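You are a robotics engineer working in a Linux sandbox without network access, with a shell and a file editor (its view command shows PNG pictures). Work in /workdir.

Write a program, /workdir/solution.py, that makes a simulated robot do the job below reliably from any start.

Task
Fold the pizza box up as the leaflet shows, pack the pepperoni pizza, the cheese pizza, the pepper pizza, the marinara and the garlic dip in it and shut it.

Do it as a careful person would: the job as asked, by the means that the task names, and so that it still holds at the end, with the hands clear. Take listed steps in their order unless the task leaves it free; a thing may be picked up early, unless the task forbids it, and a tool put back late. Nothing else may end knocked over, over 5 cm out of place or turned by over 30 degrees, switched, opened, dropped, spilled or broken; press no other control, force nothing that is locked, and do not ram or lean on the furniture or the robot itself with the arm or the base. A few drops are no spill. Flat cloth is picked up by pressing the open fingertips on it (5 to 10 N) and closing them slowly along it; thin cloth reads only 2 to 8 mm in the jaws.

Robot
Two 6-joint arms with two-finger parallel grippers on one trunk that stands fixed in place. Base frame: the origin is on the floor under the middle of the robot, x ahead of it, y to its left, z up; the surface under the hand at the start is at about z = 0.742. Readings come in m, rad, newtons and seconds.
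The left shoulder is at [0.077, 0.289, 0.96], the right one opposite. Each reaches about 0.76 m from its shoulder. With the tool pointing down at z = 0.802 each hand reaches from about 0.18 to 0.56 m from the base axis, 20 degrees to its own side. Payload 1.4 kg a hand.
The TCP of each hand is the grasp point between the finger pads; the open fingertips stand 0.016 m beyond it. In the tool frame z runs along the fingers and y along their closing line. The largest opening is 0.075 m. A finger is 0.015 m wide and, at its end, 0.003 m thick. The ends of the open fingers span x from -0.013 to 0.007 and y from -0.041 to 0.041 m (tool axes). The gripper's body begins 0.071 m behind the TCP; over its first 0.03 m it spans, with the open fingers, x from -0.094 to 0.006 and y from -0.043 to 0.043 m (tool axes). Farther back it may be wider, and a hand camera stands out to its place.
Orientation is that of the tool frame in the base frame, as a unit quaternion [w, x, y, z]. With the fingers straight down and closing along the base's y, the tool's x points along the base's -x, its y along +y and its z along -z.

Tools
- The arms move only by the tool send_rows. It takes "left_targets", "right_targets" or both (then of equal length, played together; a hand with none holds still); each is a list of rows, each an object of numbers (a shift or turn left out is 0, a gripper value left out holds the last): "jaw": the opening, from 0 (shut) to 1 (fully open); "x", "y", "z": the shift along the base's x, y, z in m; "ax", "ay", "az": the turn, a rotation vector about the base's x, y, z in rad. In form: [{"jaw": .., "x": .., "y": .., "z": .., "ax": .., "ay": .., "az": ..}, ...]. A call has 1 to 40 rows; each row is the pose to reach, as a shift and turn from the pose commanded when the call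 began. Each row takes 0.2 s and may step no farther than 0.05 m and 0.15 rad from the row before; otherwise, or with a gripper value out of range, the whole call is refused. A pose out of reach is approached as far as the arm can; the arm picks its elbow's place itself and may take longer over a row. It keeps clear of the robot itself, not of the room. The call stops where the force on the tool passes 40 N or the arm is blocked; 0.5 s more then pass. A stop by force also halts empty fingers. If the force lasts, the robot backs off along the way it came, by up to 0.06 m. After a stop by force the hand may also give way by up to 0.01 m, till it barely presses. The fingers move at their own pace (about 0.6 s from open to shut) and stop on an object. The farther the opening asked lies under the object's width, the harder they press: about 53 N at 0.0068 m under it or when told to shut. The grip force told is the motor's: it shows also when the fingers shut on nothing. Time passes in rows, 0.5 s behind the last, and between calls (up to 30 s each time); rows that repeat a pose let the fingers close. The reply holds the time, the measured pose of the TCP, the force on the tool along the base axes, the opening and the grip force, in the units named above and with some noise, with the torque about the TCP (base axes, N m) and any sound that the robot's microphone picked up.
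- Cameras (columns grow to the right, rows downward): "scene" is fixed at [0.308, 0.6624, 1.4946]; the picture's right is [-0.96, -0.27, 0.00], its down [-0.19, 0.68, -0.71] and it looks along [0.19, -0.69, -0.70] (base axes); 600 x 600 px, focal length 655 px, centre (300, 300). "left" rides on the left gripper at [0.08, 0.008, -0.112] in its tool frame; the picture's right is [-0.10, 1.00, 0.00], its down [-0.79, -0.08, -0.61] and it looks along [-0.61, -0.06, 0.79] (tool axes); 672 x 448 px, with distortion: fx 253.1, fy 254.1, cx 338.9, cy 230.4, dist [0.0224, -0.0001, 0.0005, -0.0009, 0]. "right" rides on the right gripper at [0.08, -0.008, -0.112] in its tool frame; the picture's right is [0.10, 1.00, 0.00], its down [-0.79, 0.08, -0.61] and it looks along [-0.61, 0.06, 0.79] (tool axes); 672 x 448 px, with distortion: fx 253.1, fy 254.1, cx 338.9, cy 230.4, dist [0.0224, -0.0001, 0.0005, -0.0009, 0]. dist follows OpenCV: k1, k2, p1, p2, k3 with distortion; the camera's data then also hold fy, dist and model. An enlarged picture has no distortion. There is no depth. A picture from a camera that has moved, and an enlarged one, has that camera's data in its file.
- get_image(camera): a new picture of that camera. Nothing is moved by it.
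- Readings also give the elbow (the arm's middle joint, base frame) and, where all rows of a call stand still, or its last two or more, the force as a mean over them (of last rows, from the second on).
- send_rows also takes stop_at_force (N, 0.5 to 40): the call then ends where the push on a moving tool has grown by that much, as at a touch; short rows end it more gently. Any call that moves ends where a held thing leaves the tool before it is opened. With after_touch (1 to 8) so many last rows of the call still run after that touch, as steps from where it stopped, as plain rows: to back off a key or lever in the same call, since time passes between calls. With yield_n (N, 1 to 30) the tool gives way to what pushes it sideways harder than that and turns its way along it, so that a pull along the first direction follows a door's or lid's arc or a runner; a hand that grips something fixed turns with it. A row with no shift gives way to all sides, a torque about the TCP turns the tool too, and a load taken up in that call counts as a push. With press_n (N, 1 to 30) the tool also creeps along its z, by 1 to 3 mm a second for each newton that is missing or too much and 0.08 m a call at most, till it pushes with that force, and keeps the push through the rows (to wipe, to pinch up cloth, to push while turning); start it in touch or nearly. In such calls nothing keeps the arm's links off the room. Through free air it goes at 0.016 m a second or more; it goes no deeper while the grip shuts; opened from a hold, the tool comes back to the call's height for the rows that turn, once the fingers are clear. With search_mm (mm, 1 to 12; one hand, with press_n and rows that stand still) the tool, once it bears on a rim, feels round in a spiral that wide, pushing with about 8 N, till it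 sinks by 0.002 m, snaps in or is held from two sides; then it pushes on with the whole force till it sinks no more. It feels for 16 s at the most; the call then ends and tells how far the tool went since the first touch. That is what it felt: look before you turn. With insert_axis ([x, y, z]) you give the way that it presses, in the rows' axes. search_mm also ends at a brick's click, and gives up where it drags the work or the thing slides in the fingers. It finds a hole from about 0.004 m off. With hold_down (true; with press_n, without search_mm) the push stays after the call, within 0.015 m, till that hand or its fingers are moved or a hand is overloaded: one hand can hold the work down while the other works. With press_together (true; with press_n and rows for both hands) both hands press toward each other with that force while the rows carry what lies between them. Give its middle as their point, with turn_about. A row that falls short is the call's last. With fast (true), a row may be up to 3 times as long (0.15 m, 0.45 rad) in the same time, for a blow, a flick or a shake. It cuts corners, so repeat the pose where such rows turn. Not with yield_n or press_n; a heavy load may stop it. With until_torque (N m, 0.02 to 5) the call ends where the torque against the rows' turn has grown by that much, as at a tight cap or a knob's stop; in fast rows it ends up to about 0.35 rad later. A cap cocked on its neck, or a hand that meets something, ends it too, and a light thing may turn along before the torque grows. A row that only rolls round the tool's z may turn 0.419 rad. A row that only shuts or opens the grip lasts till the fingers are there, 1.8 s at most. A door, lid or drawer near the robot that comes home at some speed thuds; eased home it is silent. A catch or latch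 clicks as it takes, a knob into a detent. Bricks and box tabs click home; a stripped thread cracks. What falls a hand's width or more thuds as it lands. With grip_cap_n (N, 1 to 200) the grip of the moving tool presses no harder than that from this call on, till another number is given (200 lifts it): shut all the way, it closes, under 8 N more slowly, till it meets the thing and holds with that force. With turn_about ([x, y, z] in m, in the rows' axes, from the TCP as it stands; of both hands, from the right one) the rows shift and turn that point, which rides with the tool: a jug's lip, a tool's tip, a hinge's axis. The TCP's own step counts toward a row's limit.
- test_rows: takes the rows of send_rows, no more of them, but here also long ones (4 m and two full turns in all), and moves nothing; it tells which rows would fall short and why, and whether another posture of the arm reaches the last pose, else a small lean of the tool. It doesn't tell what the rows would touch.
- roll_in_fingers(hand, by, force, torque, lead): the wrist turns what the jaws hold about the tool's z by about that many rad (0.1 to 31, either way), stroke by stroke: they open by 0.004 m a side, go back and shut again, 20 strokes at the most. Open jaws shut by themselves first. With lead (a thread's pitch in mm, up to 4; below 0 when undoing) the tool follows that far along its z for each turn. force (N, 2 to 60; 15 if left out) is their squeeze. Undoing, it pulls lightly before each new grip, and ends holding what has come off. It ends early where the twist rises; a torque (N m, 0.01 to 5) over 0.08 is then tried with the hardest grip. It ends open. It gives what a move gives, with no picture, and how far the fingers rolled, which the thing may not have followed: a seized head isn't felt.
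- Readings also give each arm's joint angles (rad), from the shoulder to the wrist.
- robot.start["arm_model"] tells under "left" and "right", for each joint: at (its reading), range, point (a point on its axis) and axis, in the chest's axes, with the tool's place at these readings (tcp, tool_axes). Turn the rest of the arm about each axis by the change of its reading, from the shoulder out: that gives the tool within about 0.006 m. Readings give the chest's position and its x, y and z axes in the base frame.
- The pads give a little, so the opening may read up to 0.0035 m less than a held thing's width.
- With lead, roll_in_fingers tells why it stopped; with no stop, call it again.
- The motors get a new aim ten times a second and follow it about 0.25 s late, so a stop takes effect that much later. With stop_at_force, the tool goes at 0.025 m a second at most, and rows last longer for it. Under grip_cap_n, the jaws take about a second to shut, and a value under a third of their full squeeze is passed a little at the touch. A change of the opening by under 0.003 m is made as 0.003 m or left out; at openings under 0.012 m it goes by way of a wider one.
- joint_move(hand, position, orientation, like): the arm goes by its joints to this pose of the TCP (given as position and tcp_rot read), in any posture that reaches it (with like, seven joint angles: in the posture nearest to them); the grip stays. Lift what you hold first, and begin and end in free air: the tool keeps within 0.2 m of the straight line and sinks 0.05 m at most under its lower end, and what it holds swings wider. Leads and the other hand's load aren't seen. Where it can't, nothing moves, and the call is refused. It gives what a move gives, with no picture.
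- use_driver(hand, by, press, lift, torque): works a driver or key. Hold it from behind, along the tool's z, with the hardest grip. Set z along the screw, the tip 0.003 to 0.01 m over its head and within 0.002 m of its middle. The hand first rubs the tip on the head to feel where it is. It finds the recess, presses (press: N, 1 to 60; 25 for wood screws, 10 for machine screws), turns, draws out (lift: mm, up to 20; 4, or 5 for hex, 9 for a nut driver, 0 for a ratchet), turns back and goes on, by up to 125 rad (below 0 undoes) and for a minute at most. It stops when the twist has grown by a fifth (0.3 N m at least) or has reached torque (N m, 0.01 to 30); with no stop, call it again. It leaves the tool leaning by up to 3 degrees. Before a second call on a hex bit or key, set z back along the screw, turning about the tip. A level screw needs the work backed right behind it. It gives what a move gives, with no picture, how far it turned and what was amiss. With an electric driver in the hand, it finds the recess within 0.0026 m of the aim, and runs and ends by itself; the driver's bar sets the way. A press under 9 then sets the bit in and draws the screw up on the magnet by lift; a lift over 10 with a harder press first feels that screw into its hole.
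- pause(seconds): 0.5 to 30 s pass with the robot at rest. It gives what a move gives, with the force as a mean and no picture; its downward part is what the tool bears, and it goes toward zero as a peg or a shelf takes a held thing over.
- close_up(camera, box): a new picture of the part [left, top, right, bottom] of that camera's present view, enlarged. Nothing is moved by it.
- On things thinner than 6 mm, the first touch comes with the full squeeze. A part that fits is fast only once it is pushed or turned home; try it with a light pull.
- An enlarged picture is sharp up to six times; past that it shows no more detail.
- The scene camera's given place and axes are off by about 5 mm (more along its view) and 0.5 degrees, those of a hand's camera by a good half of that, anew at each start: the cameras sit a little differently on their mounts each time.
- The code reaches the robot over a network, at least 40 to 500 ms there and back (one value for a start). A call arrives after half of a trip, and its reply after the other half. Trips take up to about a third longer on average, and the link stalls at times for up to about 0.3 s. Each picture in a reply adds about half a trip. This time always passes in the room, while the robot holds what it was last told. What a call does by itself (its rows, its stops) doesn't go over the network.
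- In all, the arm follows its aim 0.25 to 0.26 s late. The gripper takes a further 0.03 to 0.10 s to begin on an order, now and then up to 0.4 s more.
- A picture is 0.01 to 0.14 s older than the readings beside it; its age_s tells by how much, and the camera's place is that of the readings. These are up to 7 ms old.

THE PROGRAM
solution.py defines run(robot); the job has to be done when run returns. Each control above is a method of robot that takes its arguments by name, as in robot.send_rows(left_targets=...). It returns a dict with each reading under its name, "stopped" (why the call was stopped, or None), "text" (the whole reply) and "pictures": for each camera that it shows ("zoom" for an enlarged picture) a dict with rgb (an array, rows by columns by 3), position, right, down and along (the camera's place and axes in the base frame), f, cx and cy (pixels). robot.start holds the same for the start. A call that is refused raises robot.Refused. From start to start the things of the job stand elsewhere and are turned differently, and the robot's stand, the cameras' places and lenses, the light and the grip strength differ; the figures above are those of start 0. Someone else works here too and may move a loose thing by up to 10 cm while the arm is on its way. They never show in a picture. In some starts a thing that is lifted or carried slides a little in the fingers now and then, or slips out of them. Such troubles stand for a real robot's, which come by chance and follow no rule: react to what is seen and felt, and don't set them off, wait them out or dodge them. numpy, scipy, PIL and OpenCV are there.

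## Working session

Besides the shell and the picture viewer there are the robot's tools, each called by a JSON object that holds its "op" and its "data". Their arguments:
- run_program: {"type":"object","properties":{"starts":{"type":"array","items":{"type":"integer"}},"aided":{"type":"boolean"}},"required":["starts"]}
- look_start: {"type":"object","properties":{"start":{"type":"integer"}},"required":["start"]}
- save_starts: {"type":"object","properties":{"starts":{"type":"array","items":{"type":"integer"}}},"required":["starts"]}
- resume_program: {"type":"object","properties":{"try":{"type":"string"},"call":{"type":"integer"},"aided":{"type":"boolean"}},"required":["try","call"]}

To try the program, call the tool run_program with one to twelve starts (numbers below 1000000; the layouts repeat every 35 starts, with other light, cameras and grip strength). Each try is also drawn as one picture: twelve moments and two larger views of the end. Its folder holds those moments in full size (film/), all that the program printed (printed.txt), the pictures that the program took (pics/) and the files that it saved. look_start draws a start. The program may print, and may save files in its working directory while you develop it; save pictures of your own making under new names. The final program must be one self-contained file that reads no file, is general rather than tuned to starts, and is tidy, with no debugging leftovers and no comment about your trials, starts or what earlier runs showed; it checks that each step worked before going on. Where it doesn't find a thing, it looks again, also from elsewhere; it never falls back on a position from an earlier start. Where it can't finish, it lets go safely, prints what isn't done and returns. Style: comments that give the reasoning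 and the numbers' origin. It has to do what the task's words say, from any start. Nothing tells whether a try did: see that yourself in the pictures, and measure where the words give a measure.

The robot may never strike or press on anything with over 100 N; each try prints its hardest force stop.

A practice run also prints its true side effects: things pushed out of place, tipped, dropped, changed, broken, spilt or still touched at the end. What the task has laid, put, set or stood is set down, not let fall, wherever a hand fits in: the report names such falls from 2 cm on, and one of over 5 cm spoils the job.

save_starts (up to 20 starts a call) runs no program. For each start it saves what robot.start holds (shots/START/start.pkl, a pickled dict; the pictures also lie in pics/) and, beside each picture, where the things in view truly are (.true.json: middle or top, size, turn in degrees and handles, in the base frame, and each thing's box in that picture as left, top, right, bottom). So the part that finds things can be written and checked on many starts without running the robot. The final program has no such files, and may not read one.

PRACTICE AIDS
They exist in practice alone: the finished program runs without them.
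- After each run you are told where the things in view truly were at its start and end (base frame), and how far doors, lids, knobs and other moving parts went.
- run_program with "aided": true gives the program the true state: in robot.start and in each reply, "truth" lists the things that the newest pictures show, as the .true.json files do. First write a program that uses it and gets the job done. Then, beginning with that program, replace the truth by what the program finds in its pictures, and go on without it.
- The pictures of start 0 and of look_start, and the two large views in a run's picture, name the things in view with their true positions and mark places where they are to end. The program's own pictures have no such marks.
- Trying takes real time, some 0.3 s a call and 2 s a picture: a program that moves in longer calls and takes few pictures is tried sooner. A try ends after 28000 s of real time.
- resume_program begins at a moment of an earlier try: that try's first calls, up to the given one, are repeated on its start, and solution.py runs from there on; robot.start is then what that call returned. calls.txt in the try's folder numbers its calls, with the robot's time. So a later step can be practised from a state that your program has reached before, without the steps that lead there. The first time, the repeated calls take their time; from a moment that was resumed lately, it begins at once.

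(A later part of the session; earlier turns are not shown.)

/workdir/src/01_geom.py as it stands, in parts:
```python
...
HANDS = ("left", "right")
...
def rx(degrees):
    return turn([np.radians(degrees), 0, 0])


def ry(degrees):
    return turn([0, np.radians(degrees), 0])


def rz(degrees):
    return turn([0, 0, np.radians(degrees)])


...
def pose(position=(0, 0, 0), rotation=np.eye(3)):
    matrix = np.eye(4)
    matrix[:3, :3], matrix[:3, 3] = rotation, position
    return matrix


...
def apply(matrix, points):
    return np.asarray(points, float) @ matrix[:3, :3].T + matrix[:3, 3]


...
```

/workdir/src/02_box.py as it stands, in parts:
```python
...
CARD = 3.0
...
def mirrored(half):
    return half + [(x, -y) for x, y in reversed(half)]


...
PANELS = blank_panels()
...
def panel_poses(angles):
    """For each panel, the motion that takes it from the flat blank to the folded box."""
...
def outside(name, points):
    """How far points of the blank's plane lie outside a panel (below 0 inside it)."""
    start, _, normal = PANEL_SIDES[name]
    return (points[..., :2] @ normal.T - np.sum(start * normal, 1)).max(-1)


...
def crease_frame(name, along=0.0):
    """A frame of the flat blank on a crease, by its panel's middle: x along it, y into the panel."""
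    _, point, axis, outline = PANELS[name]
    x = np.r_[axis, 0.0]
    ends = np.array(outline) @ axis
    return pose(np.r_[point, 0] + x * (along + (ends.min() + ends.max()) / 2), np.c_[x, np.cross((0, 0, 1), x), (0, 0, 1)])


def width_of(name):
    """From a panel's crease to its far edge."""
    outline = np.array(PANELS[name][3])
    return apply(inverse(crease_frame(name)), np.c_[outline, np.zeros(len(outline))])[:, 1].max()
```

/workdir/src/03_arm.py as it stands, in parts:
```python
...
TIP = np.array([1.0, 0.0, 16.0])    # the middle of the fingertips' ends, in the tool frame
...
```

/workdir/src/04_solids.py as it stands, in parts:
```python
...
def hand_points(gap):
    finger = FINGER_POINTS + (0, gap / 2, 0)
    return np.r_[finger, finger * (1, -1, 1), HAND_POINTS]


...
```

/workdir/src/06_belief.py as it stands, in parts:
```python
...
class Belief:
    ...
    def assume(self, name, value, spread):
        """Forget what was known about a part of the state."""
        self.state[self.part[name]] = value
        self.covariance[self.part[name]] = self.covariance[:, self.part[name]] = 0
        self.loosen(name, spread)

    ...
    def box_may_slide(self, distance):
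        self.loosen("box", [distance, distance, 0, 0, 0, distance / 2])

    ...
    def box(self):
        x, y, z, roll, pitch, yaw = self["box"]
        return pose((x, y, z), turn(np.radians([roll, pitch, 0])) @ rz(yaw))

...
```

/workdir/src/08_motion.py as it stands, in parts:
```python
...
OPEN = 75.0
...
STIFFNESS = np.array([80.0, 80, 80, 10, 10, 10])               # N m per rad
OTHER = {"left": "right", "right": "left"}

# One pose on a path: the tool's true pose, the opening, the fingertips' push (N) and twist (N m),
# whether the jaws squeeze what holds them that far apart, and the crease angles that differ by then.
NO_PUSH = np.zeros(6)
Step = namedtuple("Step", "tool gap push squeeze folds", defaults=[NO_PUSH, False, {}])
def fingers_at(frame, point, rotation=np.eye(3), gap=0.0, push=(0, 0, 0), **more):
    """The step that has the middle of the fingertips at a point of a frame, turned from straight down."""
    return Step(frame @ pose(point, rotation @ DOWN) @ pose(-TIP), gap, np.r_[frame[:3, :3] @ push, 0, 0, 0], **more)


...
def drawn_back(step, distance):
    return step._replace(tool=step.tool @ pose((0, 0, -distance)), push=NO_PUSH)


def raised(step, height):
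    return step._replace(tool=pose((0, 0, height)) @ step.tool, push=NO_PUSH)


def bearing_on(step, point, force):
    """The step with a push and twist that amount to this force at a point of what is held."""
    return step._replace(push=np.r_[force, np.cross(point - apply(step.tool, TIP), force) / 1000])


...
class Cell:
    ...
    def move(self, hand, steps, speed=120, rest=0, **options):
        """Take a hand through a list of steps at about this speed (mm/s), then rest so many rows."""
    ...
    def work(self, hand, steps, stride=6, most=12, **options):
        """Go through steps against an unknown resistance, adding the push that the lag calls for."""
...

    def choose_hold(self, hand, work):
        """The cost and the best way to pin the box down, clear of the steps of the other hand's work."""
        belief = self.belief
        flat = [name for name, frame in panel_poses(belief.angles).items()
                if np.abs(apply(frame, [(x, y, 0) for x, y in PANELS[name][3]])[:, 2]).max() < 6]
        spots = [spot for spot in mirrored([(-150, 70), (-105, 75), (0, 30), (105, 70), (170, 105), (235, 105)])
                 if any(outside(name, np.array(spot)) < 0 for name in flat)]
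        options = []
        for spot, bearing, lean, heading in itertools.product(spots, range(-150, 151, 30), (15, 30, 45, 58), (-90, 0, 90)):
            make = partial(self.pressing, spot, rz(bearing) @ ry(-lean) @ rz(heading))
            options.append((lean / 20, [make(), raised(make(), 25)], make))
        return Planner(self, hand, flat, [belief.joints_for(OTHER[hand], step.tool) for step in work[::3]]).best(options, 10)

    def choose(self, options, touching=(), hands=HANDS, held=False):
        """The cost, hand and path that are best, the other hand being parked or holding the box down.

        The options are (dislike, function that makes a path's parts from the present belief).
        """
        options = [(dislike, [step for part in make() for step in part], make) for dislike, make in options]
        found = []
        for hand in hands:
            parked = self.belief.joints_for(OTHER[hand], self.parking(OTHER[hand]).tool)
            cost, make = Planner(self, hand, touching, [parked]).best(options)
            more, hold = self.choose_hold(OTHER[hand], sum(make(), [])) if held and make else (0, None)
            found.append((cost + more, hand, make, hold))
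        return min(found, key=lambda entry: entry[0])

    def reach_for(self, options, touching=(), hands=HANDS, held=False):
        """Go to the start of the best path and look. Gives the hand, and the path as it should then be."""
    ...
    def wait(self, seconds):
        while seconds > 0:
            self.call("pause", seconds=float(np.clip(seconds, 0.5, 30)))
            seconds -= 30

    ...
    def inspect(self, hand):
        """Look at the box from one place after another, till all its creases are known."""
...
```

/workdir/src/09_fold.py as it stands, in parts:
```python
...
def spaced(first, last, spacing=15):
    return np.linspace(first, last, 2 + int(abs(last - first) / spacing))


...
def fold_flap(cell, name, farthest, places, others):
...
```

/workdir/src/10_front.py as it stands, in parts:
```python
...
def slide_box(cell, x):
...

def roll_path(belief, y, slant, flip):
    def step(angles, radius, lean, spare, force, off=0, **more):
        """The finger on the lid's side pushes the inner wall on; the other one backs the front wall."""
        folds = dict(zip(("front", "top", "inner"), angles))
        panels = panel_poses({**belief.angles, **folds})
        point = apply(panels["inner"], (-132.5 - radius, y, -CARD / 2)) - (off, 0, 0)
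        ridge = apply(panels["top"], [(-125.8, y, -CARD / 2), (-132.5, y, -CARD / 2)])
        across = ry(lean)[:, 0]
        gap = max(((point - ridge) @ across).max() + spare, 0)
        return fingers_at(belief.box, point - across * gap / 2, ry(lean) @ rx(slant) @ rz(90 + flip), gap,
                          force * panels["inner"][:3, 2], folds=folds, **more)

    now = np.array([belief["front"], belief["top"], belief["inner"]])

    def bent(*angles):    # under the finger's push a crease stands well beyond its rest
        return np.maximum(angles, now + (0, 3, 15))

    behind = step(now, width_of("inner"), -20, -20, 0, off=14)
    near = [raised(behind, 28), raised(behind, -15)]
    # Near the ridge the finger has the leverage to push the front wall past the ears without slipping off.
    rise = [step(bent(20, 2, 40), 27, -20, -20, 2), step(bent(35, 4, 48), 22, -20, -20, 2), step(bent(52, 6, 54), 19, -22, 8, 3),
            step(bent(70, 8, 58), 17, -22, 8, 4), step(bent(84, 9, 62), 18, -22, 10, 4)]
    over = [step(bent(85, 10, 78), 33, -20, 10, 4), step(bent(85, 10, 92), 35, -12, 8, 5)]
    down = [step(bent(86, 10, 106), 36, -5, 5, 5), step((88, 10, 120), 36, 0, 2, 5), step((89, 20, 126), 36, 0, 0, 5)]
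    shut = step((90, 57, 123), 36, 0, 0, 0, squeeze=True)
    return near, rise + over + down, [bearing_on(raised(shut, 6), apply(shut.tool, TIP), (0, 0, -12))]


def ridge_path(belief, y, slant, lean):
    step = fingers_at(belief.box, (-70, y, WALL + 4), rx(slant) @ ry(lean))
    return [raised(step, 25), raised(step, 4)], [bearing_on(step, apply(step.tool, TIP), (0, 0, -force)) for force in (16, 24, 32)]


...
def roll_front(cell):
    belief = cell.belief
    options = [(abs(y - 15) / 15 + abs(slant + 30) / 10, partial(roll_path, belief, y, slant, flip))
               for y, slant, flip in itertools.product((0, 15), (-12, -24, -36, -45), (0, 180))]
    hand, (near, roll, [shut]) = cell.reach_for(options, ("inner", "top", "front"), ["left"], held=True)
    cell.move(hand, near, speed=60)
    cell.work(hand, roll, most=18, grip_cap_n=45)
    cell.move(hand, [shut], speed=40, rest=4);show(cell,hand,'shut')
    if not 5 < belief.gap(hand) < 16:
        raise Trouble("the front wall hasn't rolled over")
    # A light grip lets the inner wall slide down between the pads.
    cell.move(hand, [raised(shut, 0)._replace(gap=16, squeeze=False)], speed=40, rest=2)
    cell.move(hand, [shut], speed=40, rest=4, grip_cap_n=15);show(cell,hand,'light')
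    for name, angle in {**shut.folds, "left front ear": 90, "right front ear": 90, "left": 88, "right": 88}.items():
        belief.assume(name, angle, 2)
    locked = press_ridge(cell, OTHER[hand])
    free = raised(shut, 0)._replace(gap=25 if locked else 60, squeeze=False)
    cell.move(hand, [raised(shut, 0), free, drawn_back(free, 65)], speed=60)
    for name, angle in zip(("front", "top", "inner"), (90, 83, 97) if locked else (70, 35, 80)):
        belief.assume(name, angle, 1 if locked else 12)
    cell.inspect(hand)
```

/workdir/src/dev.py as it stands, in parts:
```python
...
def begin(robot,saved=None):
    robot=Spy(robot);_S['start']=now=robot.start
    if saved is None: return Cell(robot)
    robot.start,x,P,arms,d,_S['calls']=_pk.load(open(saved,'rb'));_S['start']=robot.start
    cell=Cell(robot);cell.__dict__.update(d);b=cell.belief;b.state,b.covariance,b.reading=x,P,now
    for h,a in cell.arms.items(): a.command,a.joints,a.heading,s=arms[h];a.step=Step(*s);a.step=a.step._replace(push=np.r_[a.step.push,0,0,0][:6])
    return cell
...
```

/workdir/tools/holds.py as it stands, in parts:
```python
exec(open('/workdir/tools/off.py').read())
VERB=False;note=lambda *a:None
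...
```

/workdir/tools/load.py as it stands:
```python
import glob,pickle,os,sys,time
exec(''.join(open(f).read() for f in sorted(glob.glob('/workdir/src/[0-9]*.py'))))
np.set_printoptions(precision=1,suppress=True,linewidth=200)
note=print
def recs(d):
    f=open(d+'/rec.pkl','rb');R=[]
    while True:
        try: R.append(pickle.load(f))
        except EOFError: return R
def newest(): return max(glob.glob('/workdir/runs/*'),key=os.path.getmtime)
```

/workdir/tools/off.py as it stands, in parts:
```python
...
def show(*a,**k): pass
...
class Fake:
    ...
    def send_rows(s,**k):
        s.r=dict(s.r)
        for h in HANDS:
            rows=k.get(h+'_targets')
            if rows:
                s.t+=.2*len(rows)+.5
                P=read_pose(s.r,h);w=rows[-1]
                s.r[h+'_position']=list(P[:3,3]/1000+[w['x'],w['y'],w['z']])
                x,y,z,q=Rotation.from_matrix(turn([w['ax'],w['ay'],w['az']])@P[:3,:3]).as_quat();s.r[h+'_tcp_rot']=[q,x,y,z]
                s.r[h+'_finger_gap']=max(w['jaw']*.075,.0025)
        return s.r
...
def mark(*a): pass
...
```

```bash
cd /workdir
python3 - <<'E'
p='src/10_front.py';s=open(p).read()
a=s.index('def roll_path');b=s.index('def ridge_path')
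s=s[:a]+'''Poise = namedtuple("Poise", "along lean slant flip")


def push_step(belief, name, poise, folds, width, overlap, gap, force):
    """The outer finger, or both when shut, behind a panel and reaching so far in from its edge."""
    panel = belief.panels(folds)[name] @ crease_frame(name, poise.along)
    rotation = (belief.box @ crease_frame(name))[:3, :3] @ rx(poise.lean)
    _, radial, inward = panel[:3, :3].T
    _, outward, up = rotation.T
    # A panel that overhangs the fingertip bears on the finger with its edge.
    point = apply(panel, (0, width, -CARD / 2)) - overlap * (up if up @ inward > 0 else radial)
    frame = pose(point + outward * (-gap / 2 if gap else 3), rotation)
    step = fingers_at(frame, (0, 0, 0), ry(poise.slant) @ rz(poise.flip), gap, folds=folds)
    sunk = belief["box"][2] - CARD / 2 - apply(step.tool, hand_points(gap))[:, 2].min()
    # Part of the push goes toward the crease, so that a slip takes the finger away from the edge.
    return raised(step, max(sunk, 0))._replace(push=np.r_[force * (inward - 0.5 * radial), 0, 0, 0])


def drawn_out(belief, name, step, distance):
    """The step moved level, away from a crease of the flat blank."""
    return step._replace(tool=pose(distance * (belief.box @ crease_frame(name))[:3, 1]) @ step.tool, push=NO_PUSH)


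def double_path(belief, name, poise, farthest, others):
    final = {**others, name: farthest}
    stages = [{crease: belief[crease] + share * (angle - belief[crease]) for crease, angle in final.items()}
              for share in np.linspace(0, 1, 7)]
    over = [push_step(belief, name, poise, folds, width_of(name), 16, 0, 3) for folds in stages]
    behind = drawn_out(belief, name, over[0], 12)
    press = bearing_on(over[-1], apply(over[-1].tool, TIP), (0, 0, -6))
    return [raised(behind, 35), behind], over, [press], [raised(step, 6) for step in over[:2:-1]] + [raised(over[3], 45)]


def double_over(cell, name, poises, others):
    """Push a standing flap right over onto its neighbour, so that it rests beyond the square."""
    belief = cell.belief
    options = [(abs(poise.along) / 15 + abs(poise.slant) / 10 + abs(poise.lean + 10) / 10,
                partial(double_path, belief, name, poise, 162, others)) for poise in poises]
    hand, (near, over, press, leave) = cell.reach_for(options, [name, PANELS[name][0], *others], held=True)
    cell.move(hand, near, speed=60)
    cell.work(hand, over, stride=9)
    cell.move(hand, press, rest=2);show(cell,hand,'doubled')
    cell.wait(30);show(cell,hand,'held')
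    cell.move(hand, leave, speed=80)
    belief.box_may_slide(4)
    belief.assume(name, 95, 10)
    for crease in others:
        belief.assume(crease, 4, 4)
    cell.inspect(hand)


def roll_path(belief, poise):
    ridge = width_of("front") + width_of("top")

    def lifting(angle, lean, gap=OPEN - 1):
        return push_step(belief, "front", poise._replace(lean=lean), {"front": angle}, ridge, 14, gap, 4)

    def pressing(angles, lean, force, **more):
        """The finger on the lid's side presses the inner wall down; the other one backs the front wall."""
        folds = dict(zip(("front", "top", "inner"), angles))
        panels = panel_poses({**belief.angles, **folds})
        point = apply(panels["inner"], (-132.5 - 35, poise.along, -CARD / 2))
        corners = apply(panels["top"], [(-125.8, poise.along, -CARD / 2), (-132.5, poise.along, -CARD / 2)])
        across = ry(lean)[:, 0]
        gap = ((point - corners) @ across).max()
        return fingers_at(belief.box, point - across * gap / 2, ry(lean) @ rx(-poise.slant) @ rz(90 + poise.flip), gap,
                          (0, 0, -force), folds=folds, **more)

    rise = [lifting(angle, poise.lean) for angle in spaced(belief["front"], 86)]
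    behind = drawn_out(belief, "front", rise[0], 10)
    over = [lifting(87, -26), lifting(87, -26, 42)]
    down = [pressing((85, 10, 106), -8, 4), pressing((87, 10, 120), 0, 4), pressing((89, 20, 126), 0, 4)]
    shut = pressing((90, 57, 123), 0, 0, squeeze=True)
    return ([drawn_back(behind, 65), behind], rise + over + down,
            [bearing_on(raised(shut, 6), apply(shut.tool, TIP), (0, 0, -12))])


'''+s[b:]
s=s.replace('''    options = [(abs(y - 15) / 15 + abs(slant + 30) / 10, partial(roll_path, belief, y, slant, flip))
               for y, slant, flip in itertools.product((0, 15), (-12, -24, -36, -45), (0, 180))]
''','''    options = [(abs(y) / 15 + abs(slant - 30) / 10 + (lean + 24) / 4, partial(roll_path, belief, Poise(y, lean, slant, flip)))
               for y, lean, slant, flip in itertools.product((0, -8, 8), (-24, -16, -8), (12, 24, 36, 45), (0, 180))]
''')
open(p,'w').write(s)
p='tools/off.py';s=open(p).read()
s=s.replace("max(w['jaw']*.075,.0025)","max(w['jaw']*.075,.0025 if k.get('grip_cap_n') else .008)")
open(p,'w').write(s)
E
cat > exp.py <<'E'
@guarded
def run(robot):
    cell=begin(robot,'/workdir/m.pkl');b=cell.belief
    double_over(cell,'inner',[Poise(*p) for p in itertools.product((0,-15,15),(0,-10,-20),(0,-15,15,-30,30),(0,180))],{'front':3,'top':6});mark(cell,'doubled')
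    roll_front(cell);mark(cell,'front')
    slide_box(cell,270);mark(cell,'near')
    for side in HANDS: fold_flap(cell,side+' flap',155,(0,-15,15),{})
    mark(cell,'wings')
E
./dry | tail -25; ./mk
```

```text
  > room 39(J3@14) trunk 17@1 other 278@0 card 13@10 clutter 71@6 /15 cost 2
chose right 1.8 double_path (inner (0 -10 0 0) 162 {front:3 top:6}) (170, 105)
  > room 15(J3@12) trunk 21@0 other 80@4 card 18@14 clutter 46@2 /15 cost 2
chose left 2.1 roll_path ((0 -24 24 180)) (235, -105)
ridge 46.24857863539943 (-70, 40, -8)
  > room 24(J3@0) trunk 31@4 other 386@6 card 5@2 clutter 30@1 /7 cost 0
chose right 0.2 slide_path (right (-35 50 0 180 25 0) (270 -150 738)) None
  > room 7(J3@0) trunk 89@10 other 296@0 card 24@7 clutter 12@1 /11 cost 0
chose right 0.1 prise_path (left flap 42 40 0 0 0) None
  > room 5(J3@0) trunk 83@9 other 265@0 card 3@12 clutter 13@1 /21 cost 7
chose right 7.2 fold_path (left flap (-15 42 0 0 12 62) 155 {}) None
  > room 11(J4@10) trunk 89@0 other 378@10 card 24@7 clutter -1@1 /11 cost 2
chose right 2.3 prise_path (right flap 42 40 0 0 180) None
  > room 19(J3@12) trunk 74@9 other 304@12 card -1@2 clutter 1@1 /21 cost 45
chose right 45.4 fold_path (right flap (0 42 28 180 12 70) 155 {}) None
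```

```bash
cd /workdir && sed -i 's/abs(slant - 30) \/ 10 + (lean + 24)/abs(slant - 38) \/ 4 + (lean + 24)/; s/(12, 24, 36, 45), (0, 180))\]/(30, 38, 45), (0, 180))]/' src/10_front.py && ./dry | head -5; ./mk
```

```text
  > room 39(J3@14) trunk 17@1 other 278@0 card 13@10 clutter 71@6 /15 cost 2
chose right 1.8 double_path (inner (0 -10 0 0) 162 {front:3 top:6}) (170, 105)
  > room 22(J3@12) trunk 23@0 other 100@1 card 11@14 clutter 14@2 /15 cost 1
chose left 0.8 roll_path ((0 -24 38 180)) (170, -105)
ridge 4.0 (-55, 40, 0)
```

{"op": "resume_program", "data": {"try": "034_start10", "call": 189, "aided": true}}

```text
start 10: the program ran to its end; ended at 846 s after 94 calls; force stops 0; side effects: pz box roll is still touched; pz box inner is still touched; pz box right dust is still touched; picture: runs/041_start10/film.png
truly, at the start (base frame, m): pizza box middle [0.381, -0.158, 0.737], turned -94.0 degrees; pepperoni pizza middle [0.582, 0.08, 0.753], turned -96.0 degrees; pizza box inside top [0.383, -0.158, 0.738], turned -94.0 degrees; cheese pizza middle [0.509, 0.088, 0.753], turned -94.0 degrees; pepper pizza middle [0.435, 0.096, 0.753], turned -97.0 degrees; marinara middle [0.368, 0.144, 0.754], turned -96.0 degrees; garlic dip middle [0.359, 0.065, 0.754], turned -96.0 degrees; orange t-shirt middle [0.399, 0.347, 0.762], its own corners (two of the hem, then the upper outer ends) [[0.416, 0.289, 0.741], [0.373, 0.32, 0.737], [0.434, 0.352, 0.736], [0.254, 0.362, 0.742]], the middle of its top edge [0.366, 0.391, 0.737], 20% lying open; pizza box left front ear middle [0.286, -0.036, 0.737], turned to -0.0 degrees (shut 90.0, open 0.0); pizza box wall top middle [0.252, -0.15, 0.737], turned to -0.0 degrees (shut 90.0,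 open 0.0); pizza box front wall middle [0.28, -0.152, 0.737], turned to -0.0 degrees (shut 90.0, open 0.0); pizza box inner wall middle [0.225, -0.148, 0.737], turned to 0.0 degrees (shut 90.0, open 0.0); wooden serving board middle [0.468, 0.093, 0.739], turned -96.0 degrees; pizza box left side middle [0.388, -0.042, 0.737], turned to 0.0 degrees (shut 90.0, open 0.0); pizza box right front ear middle [0.271, -0.268, 0.737], turned to -0.0 degrees (shut 90.0, open 0.0); yo-yo middle [0.592, 0.209, 0.751], turned -96.0 degrees
truly, at the end (base frame, m): pizza box middle [0.422, -0.158, 0.737], turned -96.0 degrees; pepperoni pizza middle [0.582, 0.08, 0.753], turned -96.0 degrees; pizza box inside top [0.424, -0.158, 0.738], turned -96.0 degrees; cheese pizza middle [0.509, 0.088, 0.753], turned -94.0 degrees; marinara middle [0.368, 0.144, 0.754], turned -96.0 degrees; garlic dip middle [0.359, 0.065, 0.754], turned -96.0 degrees; pizza box inner wall middle [0.347, -0.15, 0.786], turned to 117.7 degrees (shut 90.0, open 0.0); pizza box front wall middle [0.336, -0.148, 0.759], turned to 65.0 degrees (shut 90.0, open 0.0); pizza box wall top middle [0.324, -0.147, 0.785], turned to 1.9 degrees (shut 90.0, open 0.0); pizza box right lid wing middle [0.61, -0.285, 0.737], turned to -0.0 degrees (shut 90.0, open 0.0); pizza box right front ear middle [0.342, -0.212, 0.761], turned to 88.2 degrees (shut 90.0, open 0.0); pizza box left front ear middle [0.355, -0.088, 0.761], turned to 88.2 degrees (shut 90.0, open 0.0); pizza box right back ear middle [0.495, -0.231, 0.761], turned to 75.9 degrees (shut 90.0, open 0.0); pizza box lid middle [0.618, -0.179, 0.737], turned to 0.0 degrees (shut 90.0, open 0.0); pizza box right side middle [0.412, -0.249, 0.761], turned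 to 90.0 degrees (shut 90.0, open 0.0); pizza box left side middle [0.432, -0.067, 0.761], turned to 90.0 degrees (shut 90.0, open 0.0)
truly, parts that move: pizza box left front ear turns from 90 (shut) to 0 (open) degrees: -0 at the start, -0 to 90.3 on the way, 88.2 at the end; pizza box wall top turns from 90 (shut) to 0 (open) degrees: -0 at the start, -2.9 to 9.4 on the way, 1.9 at the end; pizza box front wall turns from 90 (shut) to 0 (open) degrees: -0 at the start, -0 to 65 on the way, 65 at the end; pizza box inner wall turns from 90 (shut) to 0 (open) degrees: 0 at the start, 0 to 155 on the way, 117.7 at the end; pizza box left side turns from 90 (shut) to 0 (open) degrees: 0 at the start, 0 to 90 on the way, 90 at the end; pizza box right front ear turns from 90 (shut) to 0 (open) degrees: -0 at the start, -0 to 88.2 on the way, 88.2 at the end; pizza box right side turns from 90 (shut) to 0 (open) degrees: 86.6 at the start, 83.7 to 90 on the way, 90 at the end; pizza box right back ear turns from 90 (shut) to 0 (open) degrees: 75.9 at the start, 75.9 to 75.9 on the way, 75.9 at the end
```

```bash
cd /workdir && ./last
```

```text
runs/041_start10
chose right 1.8 double_path (inner (0 -10 0 0) 162 {front:3 top:6}) (170, 105)
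  look 192_left q=0.94  T L=85 lbe=82 rbe=76 box=(415 -163 737 y-4 t0)
  look 195_right q=0.93  T front=17 inner=38 lfe=75 rfe=81
#202 work [ 0.9 -0.4 -0.4] r tip [-154.5    2.    39.5] err [3.  2.  1.2] F [-2.6 -0.3  2.5] gap 0.0/0 T front=14 inner=48
#206 work [ 1.9 -0.8 -1.3] r tip [-145.7   -1.7   42.6] err [-1.6 -1.7 -0.5] F [-3.2 -0.1  1.3] gap 0.0/0 T inner=56 top=4 box=(416 -164 737 y-4 t0)
#209 work [ 2.2 -0.6 -2. ] r tip [-135.4   -2.4   41.4] err [-2.2 -2.4 -1.3] F [-3.9  0.1  3. ] gap 0.0/0 T inner=67 top=7
#215 work [ 4.2 -0.2 -2.6] r tip [-128.6   -2.6   37.5] err [-5.  -2.6 -1. ] F [-4.8 -0.4  3.5] gap 0.0/0 T front=12 inner=77 top=9
#218 work [ 4.7  0.  -3.9] r tip [-116.7   -2.5   30.9] err [-1.7 -2.5 -0.3] F [-5.1 -1.7  2.7] gap 0.0/0 T front=10 inner=110
#220 work [ 3.8  0.5 -4.3] r tip [-111.6   -2.2   20.9] err [-2.9 -2.2 -0.3] F [-4.6 -1.1  3.5] gap 0.0/0 T front=6 inner=133 lfe=77
#224 work [ 3.3  1.  -3. ] r tip [-106.2   -0.1   10. ] err [-1.  -0.1  0.6] F [-4.3 -0.9  5. ] gap 0.0/0 T front=0 inner=155 lfe=81
#225 doubled r tip [-108.2    0.6    9.1] err [-3.1  0.6 -0.3] F [-0.6  0.1  6.2] gap 0.1/1 
#226 held r tip [-108.2    0.6    9.1] err [-3.1  0.6 -0.3] F [0.2 0.4 6.3] gap 0.1/0 
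  look 232_right q=0.94 E dbox=[-1.8  3.7  0.5  0.4] T front=10 inner=93 lfe=76 R=87
MARK doubled call 233 t 789.70
chose left 0.8 roll_path ((0 -24 38 180)) (170, -105)
  look 235_right q=0.96 E dbox=[ 0.2  1.   0.5 -0.3] 
  look 238_left q=0.82 E dbox=[-1.3  3.8 -0.5  0.2] T top=0
#245 work [ 3.5 -1.  -0.2] l tip [-92.1  -3.8  22. ] err [ 0.4 -3.8  4.4] F [-3.7  1.4  1.4] gap 74.2/1 T front=12
#248 work [ 4.4 -0.8 -1.6] l tip [-88.1   1.1  21.5] err [ 1.3  1.1 -0.6] F [-2.9  0.7  0.5] gap 74.2/1 T front=14 box=(418 -162 737 y-5 t0)
#255 work [ 2.9 -0.3  0.7] l tip [-84.    2.9  30.5] err [-0.2  2.9 -2.6] F [-3.2  1.  -0.7] gap 74.4/1 T front=22 box=(419 -161 738 y-5 t1)
#260 work [ 3.5 -0.5  0.9] l tip [-77.9   1.   40.6] err [-2.1  1.  -2.1] F [-3.5  0.6 -1. ] gap 74.5/2 T front=31 L=84 box=(419 -161 739 y-5 t2)
#263 work [ 4.2 -0.7  0. ] l tip [-64.1  -0.7  51.8] err [ 1.8 -0.7  1.5] F [-3.7  1.2  0.3] gap 74.4/2 T back=5 front=40 L=82 lfe=77 R=86 rfe=82 box=(419 -161 746 y-5 t6)
#265 work [ 4.2 -0.7 -1.1] l tip [-59.4   0.4  53.8] err [-3.1  0.4 -1.1] F [-5.8  1.5  1.4] gap 74.5/2 T front=46 L=81 lfe=78 R=85 box=(420 -160 746 y-5 t6)
#270 work [ 4.3 -0.7 -0.9] l tip [-48.8   2.   54. ] err [-1.7  2.  -2.8] F [-4.1  1.4  0.2] gap 74.4/1 T back=4 front=61 L=80 lfe=83 R=84 rfe=85 box=(421 -159 742 y-6 t4)
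#273 work [ 4.  -0.4  0.2] l tip [-47.7   1.4  54.5] err [-0.7  1.4 -3.6] F [-2.6 -0.2  0.4] gap 74.4/1 
#276 work [ 3.5 -0.2  1. ] l tip [-58.8   1.7  52.1] err [2.5 1.7 1.1] F [-2.1 -0.9 -0.4] gap 46.6/34 T back=5 front=56 inner=101 lfe=81 rfe=84 top=-3 box=(422 -158 747 y-6 t7)
#278 work [-0.5 -0.6 -1.7] l tip [-64.5  -0.4  41.1] err [-0.5 -0.4 -1.1] F [-1.3  3.1  1. ] gap 46.4/41 T front=62 inner=109 L=83 lfe=90 rfe=85 top=0 box=(422 -158 746 y-6 t6)
#280 work [-0.7 -0.1 -1. ] l tip [-66.7   0.   34.5] err [-1.7  0.  -1.5] F [-1.7  1.7  0.4] gap 46.4/41 T back=4 front=64 inner=116 L=88 lfe=88 R=88 rfe=87 box=(422 -158 743 y-6 t5)
#282 work [-0.5  0.1 -0.5] l tip [-68.6  -0.1  27.7] err [-2.2 -0.1 -0.1] F [-0.1  0.6  0.8] gap 46.4/41 T back=0 front=65 inner=118 L=90 R=90 rfe=88 box=(422 -158 740 y-6 t3)
#283 shut l tip [-71.4   2.8  18.1] err [ 2.   2.8 -5.9] F [ 0.4 -1.  11.4] gap 46.4/41 T box=(422 -158 737 y-6 t0)
Traceback (most recent call last):
  File "solution.py", line 1551, in run
    try: f(robot)
         ~^^^^^^^
  File "solution.py", line 1566, in run
    roll_front(cell);mark(cell,'front')
    ~~~~~~~~~~^^^^^^
  File "solution.py", line 1470, in roll_front
    raise Trouble("the front wall hasn't rolled over")
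<run_path>.Trouble: the front wall hasn't rolled over

0
```

```bash
cd /workdir
python3 - <<'E'
p='src/08_motion.py';s=open(p).read()
s=s.replace('''def choose_hold(self, hand, work):
        """The cost and the best way to pin the box down, clear of the steps of the other hand's work."""''','''def choose_hold(self, hand, spots, work):
        """The cost and the best way to pin the box down, clear of the steps of the other hand's work."""''')
s=s.replace('''        spots = [spot for spot in mirrored([(-150, 70), (-105, 75), (0, 30), (105, 70), (170, 105), (235, 105)])
                 if any(outside(name, np.array(spot)) < 0 for name in flat)]''','''        spots = [spot for spot in spots if any(outside(name, np.array(spot)) < 0 for name in flat)]''')
s=s.replace("self.choose_hold(OTHER[hand], sum(make(), []))","self.choose_hold(OTHER[hand], held, sum(make(), []))").replace("held=False","held=()")
s=s.replace('''OTHER = {"left": "right", "right": "left"}
''','''OTHER = {"left": "right", "right": "left"}
# Spots of the blank where one hand may pin it to the table while the other one works.
ON_BASE = mirrored([(0, 30), (30, 35)])
ANYWHERE = mirrored([(-150, 70), (-105, 75), (0, 30), (105, 70), (170, 105), (235, 105)])
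''')
open(p,'w').write(s)
p='src/09_fold.py';s=open(p).read()
s=s.replace("held=False","held=()").replace("held=True","held=ANYWHERE")
open(p,'w').write(s)
p='src/10_front.py';s=open(p).read()
s=s.replace('*others], held=True)','*others], held=ANYWHERE)').replace('["left"], held=True)','["left"], held=ON_BASE)').replace("cell.work(hand, roll, most=18","cell.work(hand, roll, stride=10, most=18")
open(p,'w').write(s)
E
cp runs/041_start10/mark_doubled.pkl m.pkl; sed -i '/double_over/d' exp.py; ./dry | head -5; ./mk
```

```text
  > room 23(J3@12) trunk 23@0 other 100@1 card 11@14 clutter 14@2 /15 cost 31
chose left 30.8 roll_path ((0 -24 38 180)) (30, -35)
ridge 4.0 (-55, 40, 0)
  > room 13(J3@0) trunk 43@4 other 250@6 card 5@4 clutter 44@5 /7 cost 0
chose right 0.2 slide_path (left (35 50 0 0 25 0) (270 -150 737)) None
```

{"op": "resume_program", "data": {"try": "041_start10", "call": 233, "aided": true}}

```text
start 10: the program ran to its end; ended at 1114 s after 145 calls; force stops 0; side effects: none; picture: runs/042_start10/film.png
truly, at the start (base frame, m): pizza box middle [0.381, -0.158, 0.737], turned -94.0 degrees; pepperoni pizza middle [0.582, 0.08, 0.753], turned -96.0 degrees; pizza box inside top [0.383, -0.158, 0.738], turned -94.0 degrees; cheese pizza middle [0.509, 0.088, 0.753], turned -94.0 degrees; pepper pizza middle [0.435, 0.096, 0.753], turned -97.0 degrees; marinara middle [0.368, 0.144, 0.754], turned -96.0 degrees; garlic dip middle [0.359, 0.065, 0.754], turned -96.0 degrees; orange t-shirt middle [0.399, 0.347, 0.762], its own corners (two of the hem, then the upper outer ends) [[0.416, 0.289, 0.741], [0.373, 0.32, 0.737], [0.434, 0.352, 0.736], [0.254, 0.362, 0.742]], the middle of its top edge [0.366, 0.391, 0.737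], 20% lying open; pizza box left front ear middle [0.286, -0.036, 0.737], turned to -0.0 degrees (shut 90.0, open 0.0); pizza box wall top middle [0.252, -0.15, 0.737], turned to -0.0 degrees (shut 90.0, open 0.0); pizza box front wall middle [0.28, -0.152, 0.737], turned to -0.0 degrees (shut 90.0, open 0.0); pizza box inner wall middle [0.225, -0.148, 0.737], turned to 0.0 degrees (shut 90.0, open 0.0); wooden serving board middle [0.468, 0.093, 0.739], turned -96.0 degrees; pizza box left side middle [0.388, -0.042, 0.737], turned to 0.0 degrees (shut 90.0, open 0.0); pizza box right front ear middle [0.271, -0.268, 0.737], turned to -0.0 degrees (shut 90.0, open 0.0); yo-yo middle [0.592, 0.209, 0.751], turned -96.0 degrees
truly, at the end (base frame, m): pizza box middle [0.282, -0.155, 0.737], turned -95.0 degrees; pepperoni pizza middle [0.582, 0.08, 0.753], turned -96.0 degrees; pizza box inside top [0.283, -0.155, 0.738], turned -95.0 degrees; cheese pizza middle [0.509, 0.088, 0.753], turned -94.0 degrees; pepper pizza middle [0.435, 0.096, 0.753], turned -97.0 degrees; pizza box left back ear middle [0.364, -0.097, 0.762], turned to 81.6 degrees (shut 90.0, open 0.0); pizza box right back ear middle [0.355, -0.227, 0.762], turned to 75.8 degrees (shut 90.0, open 0.0); pizza box back wall middle [0.382, -0.164, 0.737], turned to 0.0 degrees (shut 90.0, open 0.0); orange t-shirt middle [0.399, 0.347, 0.762], its own corners (two of the hem, then the upper outer ends) [[0.416, 0.289, 0.741], [0.373, 0.32, 0.737], [0.434, 0.352, 0.736], [0.254, 0.362, 0.742]], the middle of its top edge [0.366, 0.391, 0.737], 20% lying open; pizza box lid middle [0.478, -0.172, 0.737], turned to -0.0 degrees (shut 90.0, open 0.0); pizza box left lid wing middle [0.489, -0.087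, 0.755], turned to 92.5 degrees (shut 90.0, open 0.0); pizza box right lid wing middle [0.473, -0.258, 0.755], turned to 92.2 degrees (shut 90.0, open 0.0); pizza box left side middle [0.29, -0.063, 0.761], turned to 89.4 degrees (shut 90.0, open 0.0); pizza box right side middle [0.273, -0.246, 0.761], turned to 89.3 degrees (shut 90.0, open 0.0); pizza box lid flap middle [0.569, -0.18, 0.737], turned to 0.6 degrees (shut 90.0, open 0.0); pizza box inner wall middle [0.197, -0.147, 0.785], turned to 90.9 degrees (shut 90.0, open 0.0)
truly, parts that move: pizza box left front ear turns from 90 (shut) to 0 (open) degrees: -0 at the start, -0 to 90 on the way, 86.8 at the end; pizza box wall top turns from 90 (shut) to 0 (open) degrees: -0 at the start, -0 to 59.7 on the way, 29.7 at the end; pizza box front wall turns from 90 (shut) to 0 (open) degrees: -0 at the start, -0 to 90.6 on the way, 50.9 at the end; pizza box inner wall turns from 90 (shut) to 0 (open) degrees: 0 at the start, 0 to 155 on the way, 90.9 at the end; pizza box left side turns from 90 (shut) to 0 (open) degrees: 0 at the start, 0 to 89.4 on the way, 89.4 at the end; pizza box right front ear turns from 90 (shut) to 0 (open) degrees: -0 at the start, -0 to 90 on the way, 86.7 at the end; pizza box right side turns from 90 (shut) to 0 (open) degrees: 86.6 at the start, 84.2 to 89.5 on the way, 89.3 at the end; pizza box right back ear turns from 90 (shut) to 0 (open) degrees: 75.9 at the start, 75.8 to 75.9 on the way, 75.8 at the end
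```

```bash
cd /workdir && ./last
```

```text
runs/042_start10
chose left 29.7 roll_path ((0 -24 38 180)) (30, -35)
  look 235_right q=0.92 E dbox=[-2.2  3.2  0.5  0.3] T front=10 inner=93 L=85 lbe=82 lfe=76 R=87 rbe=76 rfe=81 box=(416 -164 737 y-4 t0)
  look 238_left q=0.83  
#245 work [ 3.4 -0.8 -0. ] l tip [-92.3  -3.4  22.4] err [ 0.2 -3.4  4.9] F [-3.8  2.5  1. ] gap 74.4/2 T front=12
#246 work [ 4.4 -1.1 -1.4] l tip [-91.2  -3.3  23.5] err [-1.9 -3.3  1.1] F [-3.6 -0.8 -0.4] gap 74.4/2 T front=13
#249 work [ 4.3  0.6 -0.1] l tip [-82.9   0.9  32. ] err [ 0.8  0.9 -1.4] F [-3.2 -1.1 -1.4] gap 74.4/1 T front=29
#252 work [4.2 1.  0.1] l tip [-75.9   1.8  39.5] err [-0.2  1.8 -3.3] F [-4.1 -1.3 -0.2] gap 74.4/1 T front=41 lfe=78 R=86 rfe=82
#258 work [3.  1.  1.8] l tip [-63.4   3.6  48.8] err [ 2.4  3.6 -1.5] F [-2.9 -0.6 -0.7] gap 74.4/2 T front=57 lfe=82 R=85 rfe=84 box=(417 -164 737 y-4 t0)
#262 work [ 2.7 -0.3  0.9] l tip [-56.1   3.4  53. ] err [ 0.1  3.4 -1.9] F [-4.   1.5 -1.2] gap 74.2/1 T front=67 L=81 lfe=84 R=84 rfe=86
#268 work [ 4.2 -2.2 -0.2] l tip [-49.5   1.5  53.6] err [-2.3  1.5 -3.2] F [-4.5  2.6 -1.1] gap 74.4/2 T front=75 lfe=86 rfe=87
#269 work [ 4.3 -2.2 -0. ] l tip [-43.6   1.1  56.9] err [ 3.3  1.1 -1.2] F [-2.6  0.7  0.9] gap 74.4/1 T front=87 lfe=89 rfe=89
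#273 work [1.5 0.2 2.5] l tip [-59.8  -1.9  53. ] err [ 1.5 -1.9  1.9] F [-1.6 -1.6 -1.4] gap 42.1/1 T front=85 lfe=88
#276 work [-0.6 -0.7 -3.6] l tip [-67.6  -4.8  46.9] err [-3.7 -4.8  4.6] F [0.7 0.2 2.8] gap 33.6/0 T front=83 inner=112 R=85 rfe=88 top=3
#277 work [-0.  -0.7 -4.2] l tip [-63.1  -3.   36.1] err [ 1.9 -3.   0.1] F [-2.1  0.3  2.2] gap 30.9/1 T front=88 inner=127 L=87 lfe=89 R=87 rfe=89 top=4
#280 work [-0.  -0.3 -5.2] l tip [-65.2  -3.3  31.8] err [ 1.1 -3.3  4. ] F [-0.4  0.7  6.2] gap 23.2/1 T front=90 inner=135 L=88 lfe=90 R=88 rfe=90 top=8
#281 shut l tip [-73.   -3.   29.9] err [ 0.4 -3.   5.9] F [ 0.1  0.1 14.9] gap 12.7/34 T front=91 inner=130 top=34
#283 light l tip [-71.6   1.   23.5] err [ 1.8  1.  -0.4] F [-0.1 -0.9  8.1] gap 14.7/10 T front=90 inner=129 L=89 R=89 top=35
ridge 4.00 (-55, 40, 0)
  look 286_right q=0.92 E top=57(46) T inner=125 top=46
#288 press r tip [-71.6 -56.7  52.1] err [-1.6 -1.7 -1.4] F [-0.8  1.1 15.9] gap 0.0/10 T front=91 inner=121 top=58 box=(417 -164 738 y-4 t1)
#289 press r tip [-71.6 -57.9  50.8] err [-1.6 -2.9 -2.7] F [ 1.1  1.2 24.4] gap 0.0/10 T front=90 inner=120 top=59
#290 press r tip [-73.6 -58.5  48.6] err [-3.6 -3.5 -4.9] F [ 1.   1.4 31.2] gap 0.0/10 T top=60 box=(416 -163 738 y-4 t1)
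  look 295_left q=0.70/0.89 E front=70?(52) top=35?(30) inner=80?(91) dbox=[ 0.8  3.8 -0.3  0.6] T front=52 inner=91 lfe=87 rfe=87 top=30 box=(420 -161 737 y-5 t0)
  look 297_left q=0.96 E front=70?(52) top=35?(30) inner=80?(91) 
  look 299_left q=0.92 E top=35?(30) inner=80?(91) 
  look 301_left q=0.93 E top=35? inner=80?(91) 
MARK front call 302 t 891.00
chose right 0.2 slide_path (right (-35 50 0 180 25 0) (270 -150 737)) None
  look 305_right q=0.96 E top=35?(30) inner=80?(91) 
  look 310_right q=0.92 E top=35?(30) inner=80?(91) dbox=[-2.8  2.  -0.1  0.3] T box=(280 -151 737 y-4 t0)
  look 312_right q=0.94 E top=35?(30) inner=80?(91) T front=51
  look 314_right q=0.84 E top=35?(30) inner=80?(91) 
  look 316_right q=0.95 E top=35? inner=80? 
MARK near call 317 t 924.30
chose right 0.5 prise_path (left flap 42 40 -15 0 0) None
  look 319_right q=0.95 E top=35? inner=80? 
#321 caught r tip [186.3  99.2  -3.4] err [ 1.5  6.6 -2.1] F [ 1.3  1.  21.6] gap 60.9/9 T box=(280 -149 737 y-4 t0)
#322 lifted r tip [183.9  86.   13. ] err [-0.9  4.4 -6. ] F [ 1.1  5.1 17.9] gap 48.1/3 T lf=57 box=(280 -151 737 y-4 t0)
  look 325_right q=0.79 E top=35?(30) inner=80?(91) lf=20? T box=(278 -153 737 y-4 t0)
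  look 327_right q=0.93 E top=35?(30) inner=80?(91) 
  look 329_right q=0.83 E top=35?(30) inner=80?(91) 
  look 331_right q=0.98 E top=35? inner=80? T lf=26
chose right 24.2 fold_path (left flap (-15 42 0 0 16 57) 155 {}) None
  look 333_right q=0.96 E top=35? inner=80? dbox=[ 0.7  1.3 -0.1 -0.5] 
#337 over r tip [184.9  63.1  12.8] err [0.2 0.2 1.7] F [-0.1  0.4  1.2] gap 1.9/53 T lf=154 box=(281 -152 737 y-5 t0)
  look 341_right q=0.82 E top=35?(30) inner=80?(91) T box=(280 -155 737 y-5 t0)
  look 343_right q=0.93 E top=35?(30) inner=80?(91) 
  look 345_right q=0.84 E top=35?(30) inner=80?(91) 
  look 347_right q=0.97 E top=35? inner=80? T lf=93
chose right 7.9 prise_path (right flap 42 40 0 12 180) None
  look 349_right q=0.95 E top=35? inner=80? 
#351 caught r tip [ 194.4 -101.7   -3. ] err [-5.4 -9.1 -2.9] F [ 0.8 -2.4 23.3] gap 58.8/12 T box=(281 -158 737 y-5 t0)
#352 lifted r tip [198.3 -89.8  15. ] err [-1.5 -8.3 -5.2] F [ 0.7 -5.2 21.9] gap 47.3/6 T rf=58
  look 355_right q=0.81 E top=35?(30) inner=80?(91) rf=20? T box=(280 -157 737 y-5 t0)
  look 357_right q=0.94 E top=35?(30) inner=80?(91) 
  look 359_right q=0.83 E top=35?(30) inner=80?(91) 
  look 361_right q=0.96 E top=35? inner=80? T lf=92 rf=26
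chose right 57.4 fold_path (right flap (15 42 28 180 15 66) 155 {}) None
  look 363_right q=0.91 E top=35? inner=80? 
#367 over r tip [192.6 -58.5  14.5] err [0.7 2.3 2.4] F [-1.7 -1.6  1.1] gap 2.1/53 T rf=154 box=(281 -151 737 y-6 t0)
  look 371_right q=0.82 E top=35?(30) inner=80?(91) rf=93? T box=(282 -155 737 y-5 t0)
  look 373_right q=0.92 E top=35?(30) inner=80?(91) 
  look 375_right q=0.88 E top=35?(30) inner=80?(91) 
  look 377_right q=0.94 E top=35? inner=80? T rf=92
MARK wings call 378 t 1113.60
0
```

```bash
cd /workdir
grep -B1 -A8 "press" runs/035_start10/log.txt | cut -c1-170 | head -20
python3 - <<'E'
p='src/10_front.py';s=open(p).read()
s=s.replace('''[bearing_on(step, apply(step.tool, TIP), (0, 0, -force)) for force in (16, 24, 32)]''','''[bearing_on(step, apply(step.tool, TIP), belief.box[:3, :3] @ (0.4 * force, 0, -force)) for force in (14, 20, 26, 32)]''')
s=s.replace('''    # A light grip lets''','''    mark(cell,'shut')
    lock_front(cell,hand,shut)


def lock_front(cell,hand,shut):
    belief = cell.belief
    # A light grip lets''')
open(p,'w').write(s)
E
cat > exp.py <<'E'
@guarded
def run(robot):
    cell=begin(robot,'/workdir/m.pkl');b=cell.belief
    roll_front(cell);mark(cell,'front')
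E
./mk
```

```text
  snap 251 
#252 press r tip [-73.1 -72.3  53.1] err [-2.6 -2.3 -0.4] F [-0.4 -0.8  9.2] gap 0.0/12 
#253 press r tip [-73.4 -72.5  52. ] err [-2.9 -2.5 -1.5] F [ 0.2  1.1 15.5] gap 0.0/12 T front=90 inner=120 top=60
#254 press r tip [-73.6 -73.2  51. ] err [-3.1 -3.2 -2.5] F [ 0.5  0.8 22.9] gap 0.0/12 T inner=118 top=61
#255 press r tip [-74.8 -73.6  47.9] err [-4.3 -3.6 -5.6] F [ 1.8  0.8 28.7] gap 0.0/12 T inner=106 top=74
  snap 256 T inner=104 L=89 R=89 top=76
  TEXT heard: click, click
MARK pressed call 257 t 774.50
#258 off r tip [-70.8 -71.1  78.3] err [-0.3 -1.1 -0.2] F [-1.4  0.9 -1.6] gap 0.0/12 T inner=98 top=82
```

{"op": "resume_program", "data": {"try": "041_start10", "call": 233, "aided": true}}

```text
start 10: the program ran to its end; ended at 900 s after 76 calls; force stops 0; side effects: none; picture: runs/043_start10/film.png
truly, at the start (base frame, m): pizza box middle [0.381, -0.158, 0.737], turned -94.0 degrees; pepperoni pizza middle [0.582, 0.08, 0.753], turned -96.0 degrees; pizza box inside top [0.383, -0.158, 0.738], turned -94.0 degrees; cheese pizza middle [0.509, 0.088, 0.753], turned -94.0 degrees; pepper pizza middle [0.435, 0.096, 0.753], turned -97.0 degrees; marinara middle [0.368, 0.144, 0.754], turned -96.0 degrees; garlic dip middle [0.359, 0.065, 0.754], turned -96.0 degrees; orange t-shirt middle [0.399, 0.347, 0.762], its own corners (two of the hem, then the upper outer ends) [[0.416, 0.289, 0.741], [0.373, 0.32, 0.737], [0.434, 0.352, 0.736], [0.254, 0.362, 0.742]], the middle of its top edge [0.366, 0.391, 0.737], 20% lying open; pizza box left front ear middle [0.286, -0.036, 0.737], turned to -0.0 degrees (shut 90.0, open 0.0); pizza box wall top middle [0.252, -0.15, 0.737], turned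 to -0.0 degrees (shut 90.0, open 0.0); pizza box front wall middle [0.28, -0.152, 0.737], turned to -0.0 degrees (shut 90.0, open 0.0); pizza box inner wall middle [0.225, -0.148, 0.737], turned to 0.0 degrees (shut 90.0, open 0.0); wooden serving board middle [0.468, 0.093, 0.739], turned -96.0 degrees; pizza box left side middle [0.388, -0.042, 0.737], turned to 0.0 degrees (shut 90.0, open 0.0); pizza box right front ear middle [0.271, -0.268, 0.737], turned to -0.0 degrees (shut 90.0, open 0.0); yo-yo middle [0.592, 0.209, 0.751], turned -96.0 degrees
truly, at the end (base frame, m): pizza box middle [0.418, -0.16, 0.737], turned -94.0 degrees; pepperoni pizza middle [0.582, 0.08, 0.753], turned -96.0 degrees; pizza box inside top [0.42, -0.16, 0.738], turned -94.0 degrees; cheese pizza middle [0.509, 0.088, 0.753], turned -94.0 degrees; pepper pizza middle [0.435, 0.096, 0.753], turned -97.0 degrees; pizza box left back ear middle [0.5, -0.101, 0.762], turned to 81.7 degrees (shut 90.0, open 0.0); pizza box left side middle [0.425, -0.068, 0.761], turned to 89.4 degrees (shut 90.0, open 0.0); pizza box back wall middle [0.519, -0.167, 0.737], turned to -0.0 degrees (shut 90.0, open 0.0); pizza box right back ear middle [0.493, -0.231, 0.762], turned to 75.9 degrees (shut 90.0, open 0.0); folded orange t-shirt middle [0.282, -0.418, 0.766], turned -99.0 degrees; pizza box inner wall middle [0.335, -0.154, 0.785], turned to 89.4 degrees (shut 90.0, open 0.0); folded orange t-shirt middle [0.28, -0.427, 0.746], turned -100.0 degrees; pizza box left lid wing middle [0.626, -0.069, 0.737], turned to 0.0 degrees (shut 90.0, open 0.0); pizza box front wall middle [0.327, -0.153, 0.756], turned to 52.1 degrees (shut 90.0, open 0.0); pizza box right side middle [0.412, -0.251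, 0.761], turned to 89.4 degrees (shut 90.0, open 0.0); pizza box wall top middle [0.311, -0.152, 0.779], turned to 31.2 degrees (shut 90.0, open 0.0)
truly, parts that move: pizza box left front ear turns from 90 (shut) to 0 (open) degrees: -0 at the start, -0 to 90 on the way, 86.9 at the end; pizza box wall top turns from 90 (shut) to 0 (open) degrees: -0 at the start, -0 to 62.3 on the way, 31.2 at the end; pizza box front wall turns from 90 (shut) to 0 (open) degrees: -0 at the start, -0 to 90.7 on the way, 52.1 at the end; pizza box inner wall turns from 90 (shut) to 0 (open) degrees: 0 at the start, 0 to 135.5 on the way, 89.4 at the end; pizza box left side turns from 90 (shut) to 0 (open) degrees: 0 at the start, 0 to 89.4 on the way, 89.4 at the end; pizza box right front ear turns from 90 (shut) to 0 (open) degrees: -0 at the start, -0 to 90 on the way, 86.9 at the end; pizza box right side turns from 90 (shut) to 0 (open) degrees: 86.6 at the start, 84.3 to 89.4 on the way, 89.4 at the end; pizza box right back ear turns from 90 (shut) to 0 (open) degrees: 75.9 at the start, 75.9 to 75.9 on the way, 75.9 at the end
```

```bash
cd /workdir && ./last | grep -v "work \["
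```

```text
runs/043_start10
chose left 29.7 roll_path ((0 -24 38 180)) (30, -35)
  look 235_right q=0.91/0.92inner E dbox=[-1.8  3.5  0.5  0.3] T front=10 inner=93 L=85 lbe=82 lfe=76 R=87 rbe=76 rfe=81 box=(416 -164 737 y-4 t0)
  look 238_left q=0.84  
#286 shut l tip [-72.8  -2.2  28. ] err [ 0.6 -2.2  4.1] F [-0.8  1.  14.5] gap 11.7/52 T front=91 inner=129 R=89 top=38
MARK shut call 287 t 848.70
#289 light l tip [-73.9   4.4  17.1] err [-0.5  4.4 -6.8] F [ 1.8 -3.   7.6] gap 10.9/12 T inner=124 L=89 top=50
ridge 3.21 (-55, 30, 0)
  look 292_right q=0.93  T inner=121 top=58 box=(417 -163 738 y-4 t1)
#294 press r tip [-66.1 -57.9  52.4] err [ 3.9 -2.9 -1.1] F [-3.4  1.3 14.8] gap 0.0/10 T front=90 inner=120 top=59 box=(417 -163 737 y-4 t0)
#295 press r tip [-65.2 -58.5  51.4] err [ 4.8 -3.5 -2.1] F [-5.8  1.1 19.6] gap 0.0/10 T top=60 box=(417 -162 737 y-4 t0)
#296 press r tip [-64.4 -58.9  50.7] err [ 5.6 -3.9 -2.8] F [-8.7  1.1 26.3] gap 0.0/10 T inner=119
#297 press r tip [-63.7 -59.2  50. ] err [ 6.3 -4.2 -3.5] F [-10.6   1.   31.6] gap 0.0/10 T inner=118 top=62
  look 302_left q=0.64/0.89R E front=60?(52) top=35?(31) inner=80?(89) L=85(89) dbox=[-0.7  1.  -0.4  0.7] T front=52 inner=89 lfe=87 rfe=87 top=31 box=(418 -160 737 y-4 t0)
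  look 304_left q=0.84 E top=35?(31) inner=80?(89) 
  look 306_left q=0.91 E front=47(52) top=35?(31) inner=80?(89) 
  look 308_left q=0.92 E front=47(52) top=35? inner=80?(89) 
MARK front call 309 t 900.10
0
```

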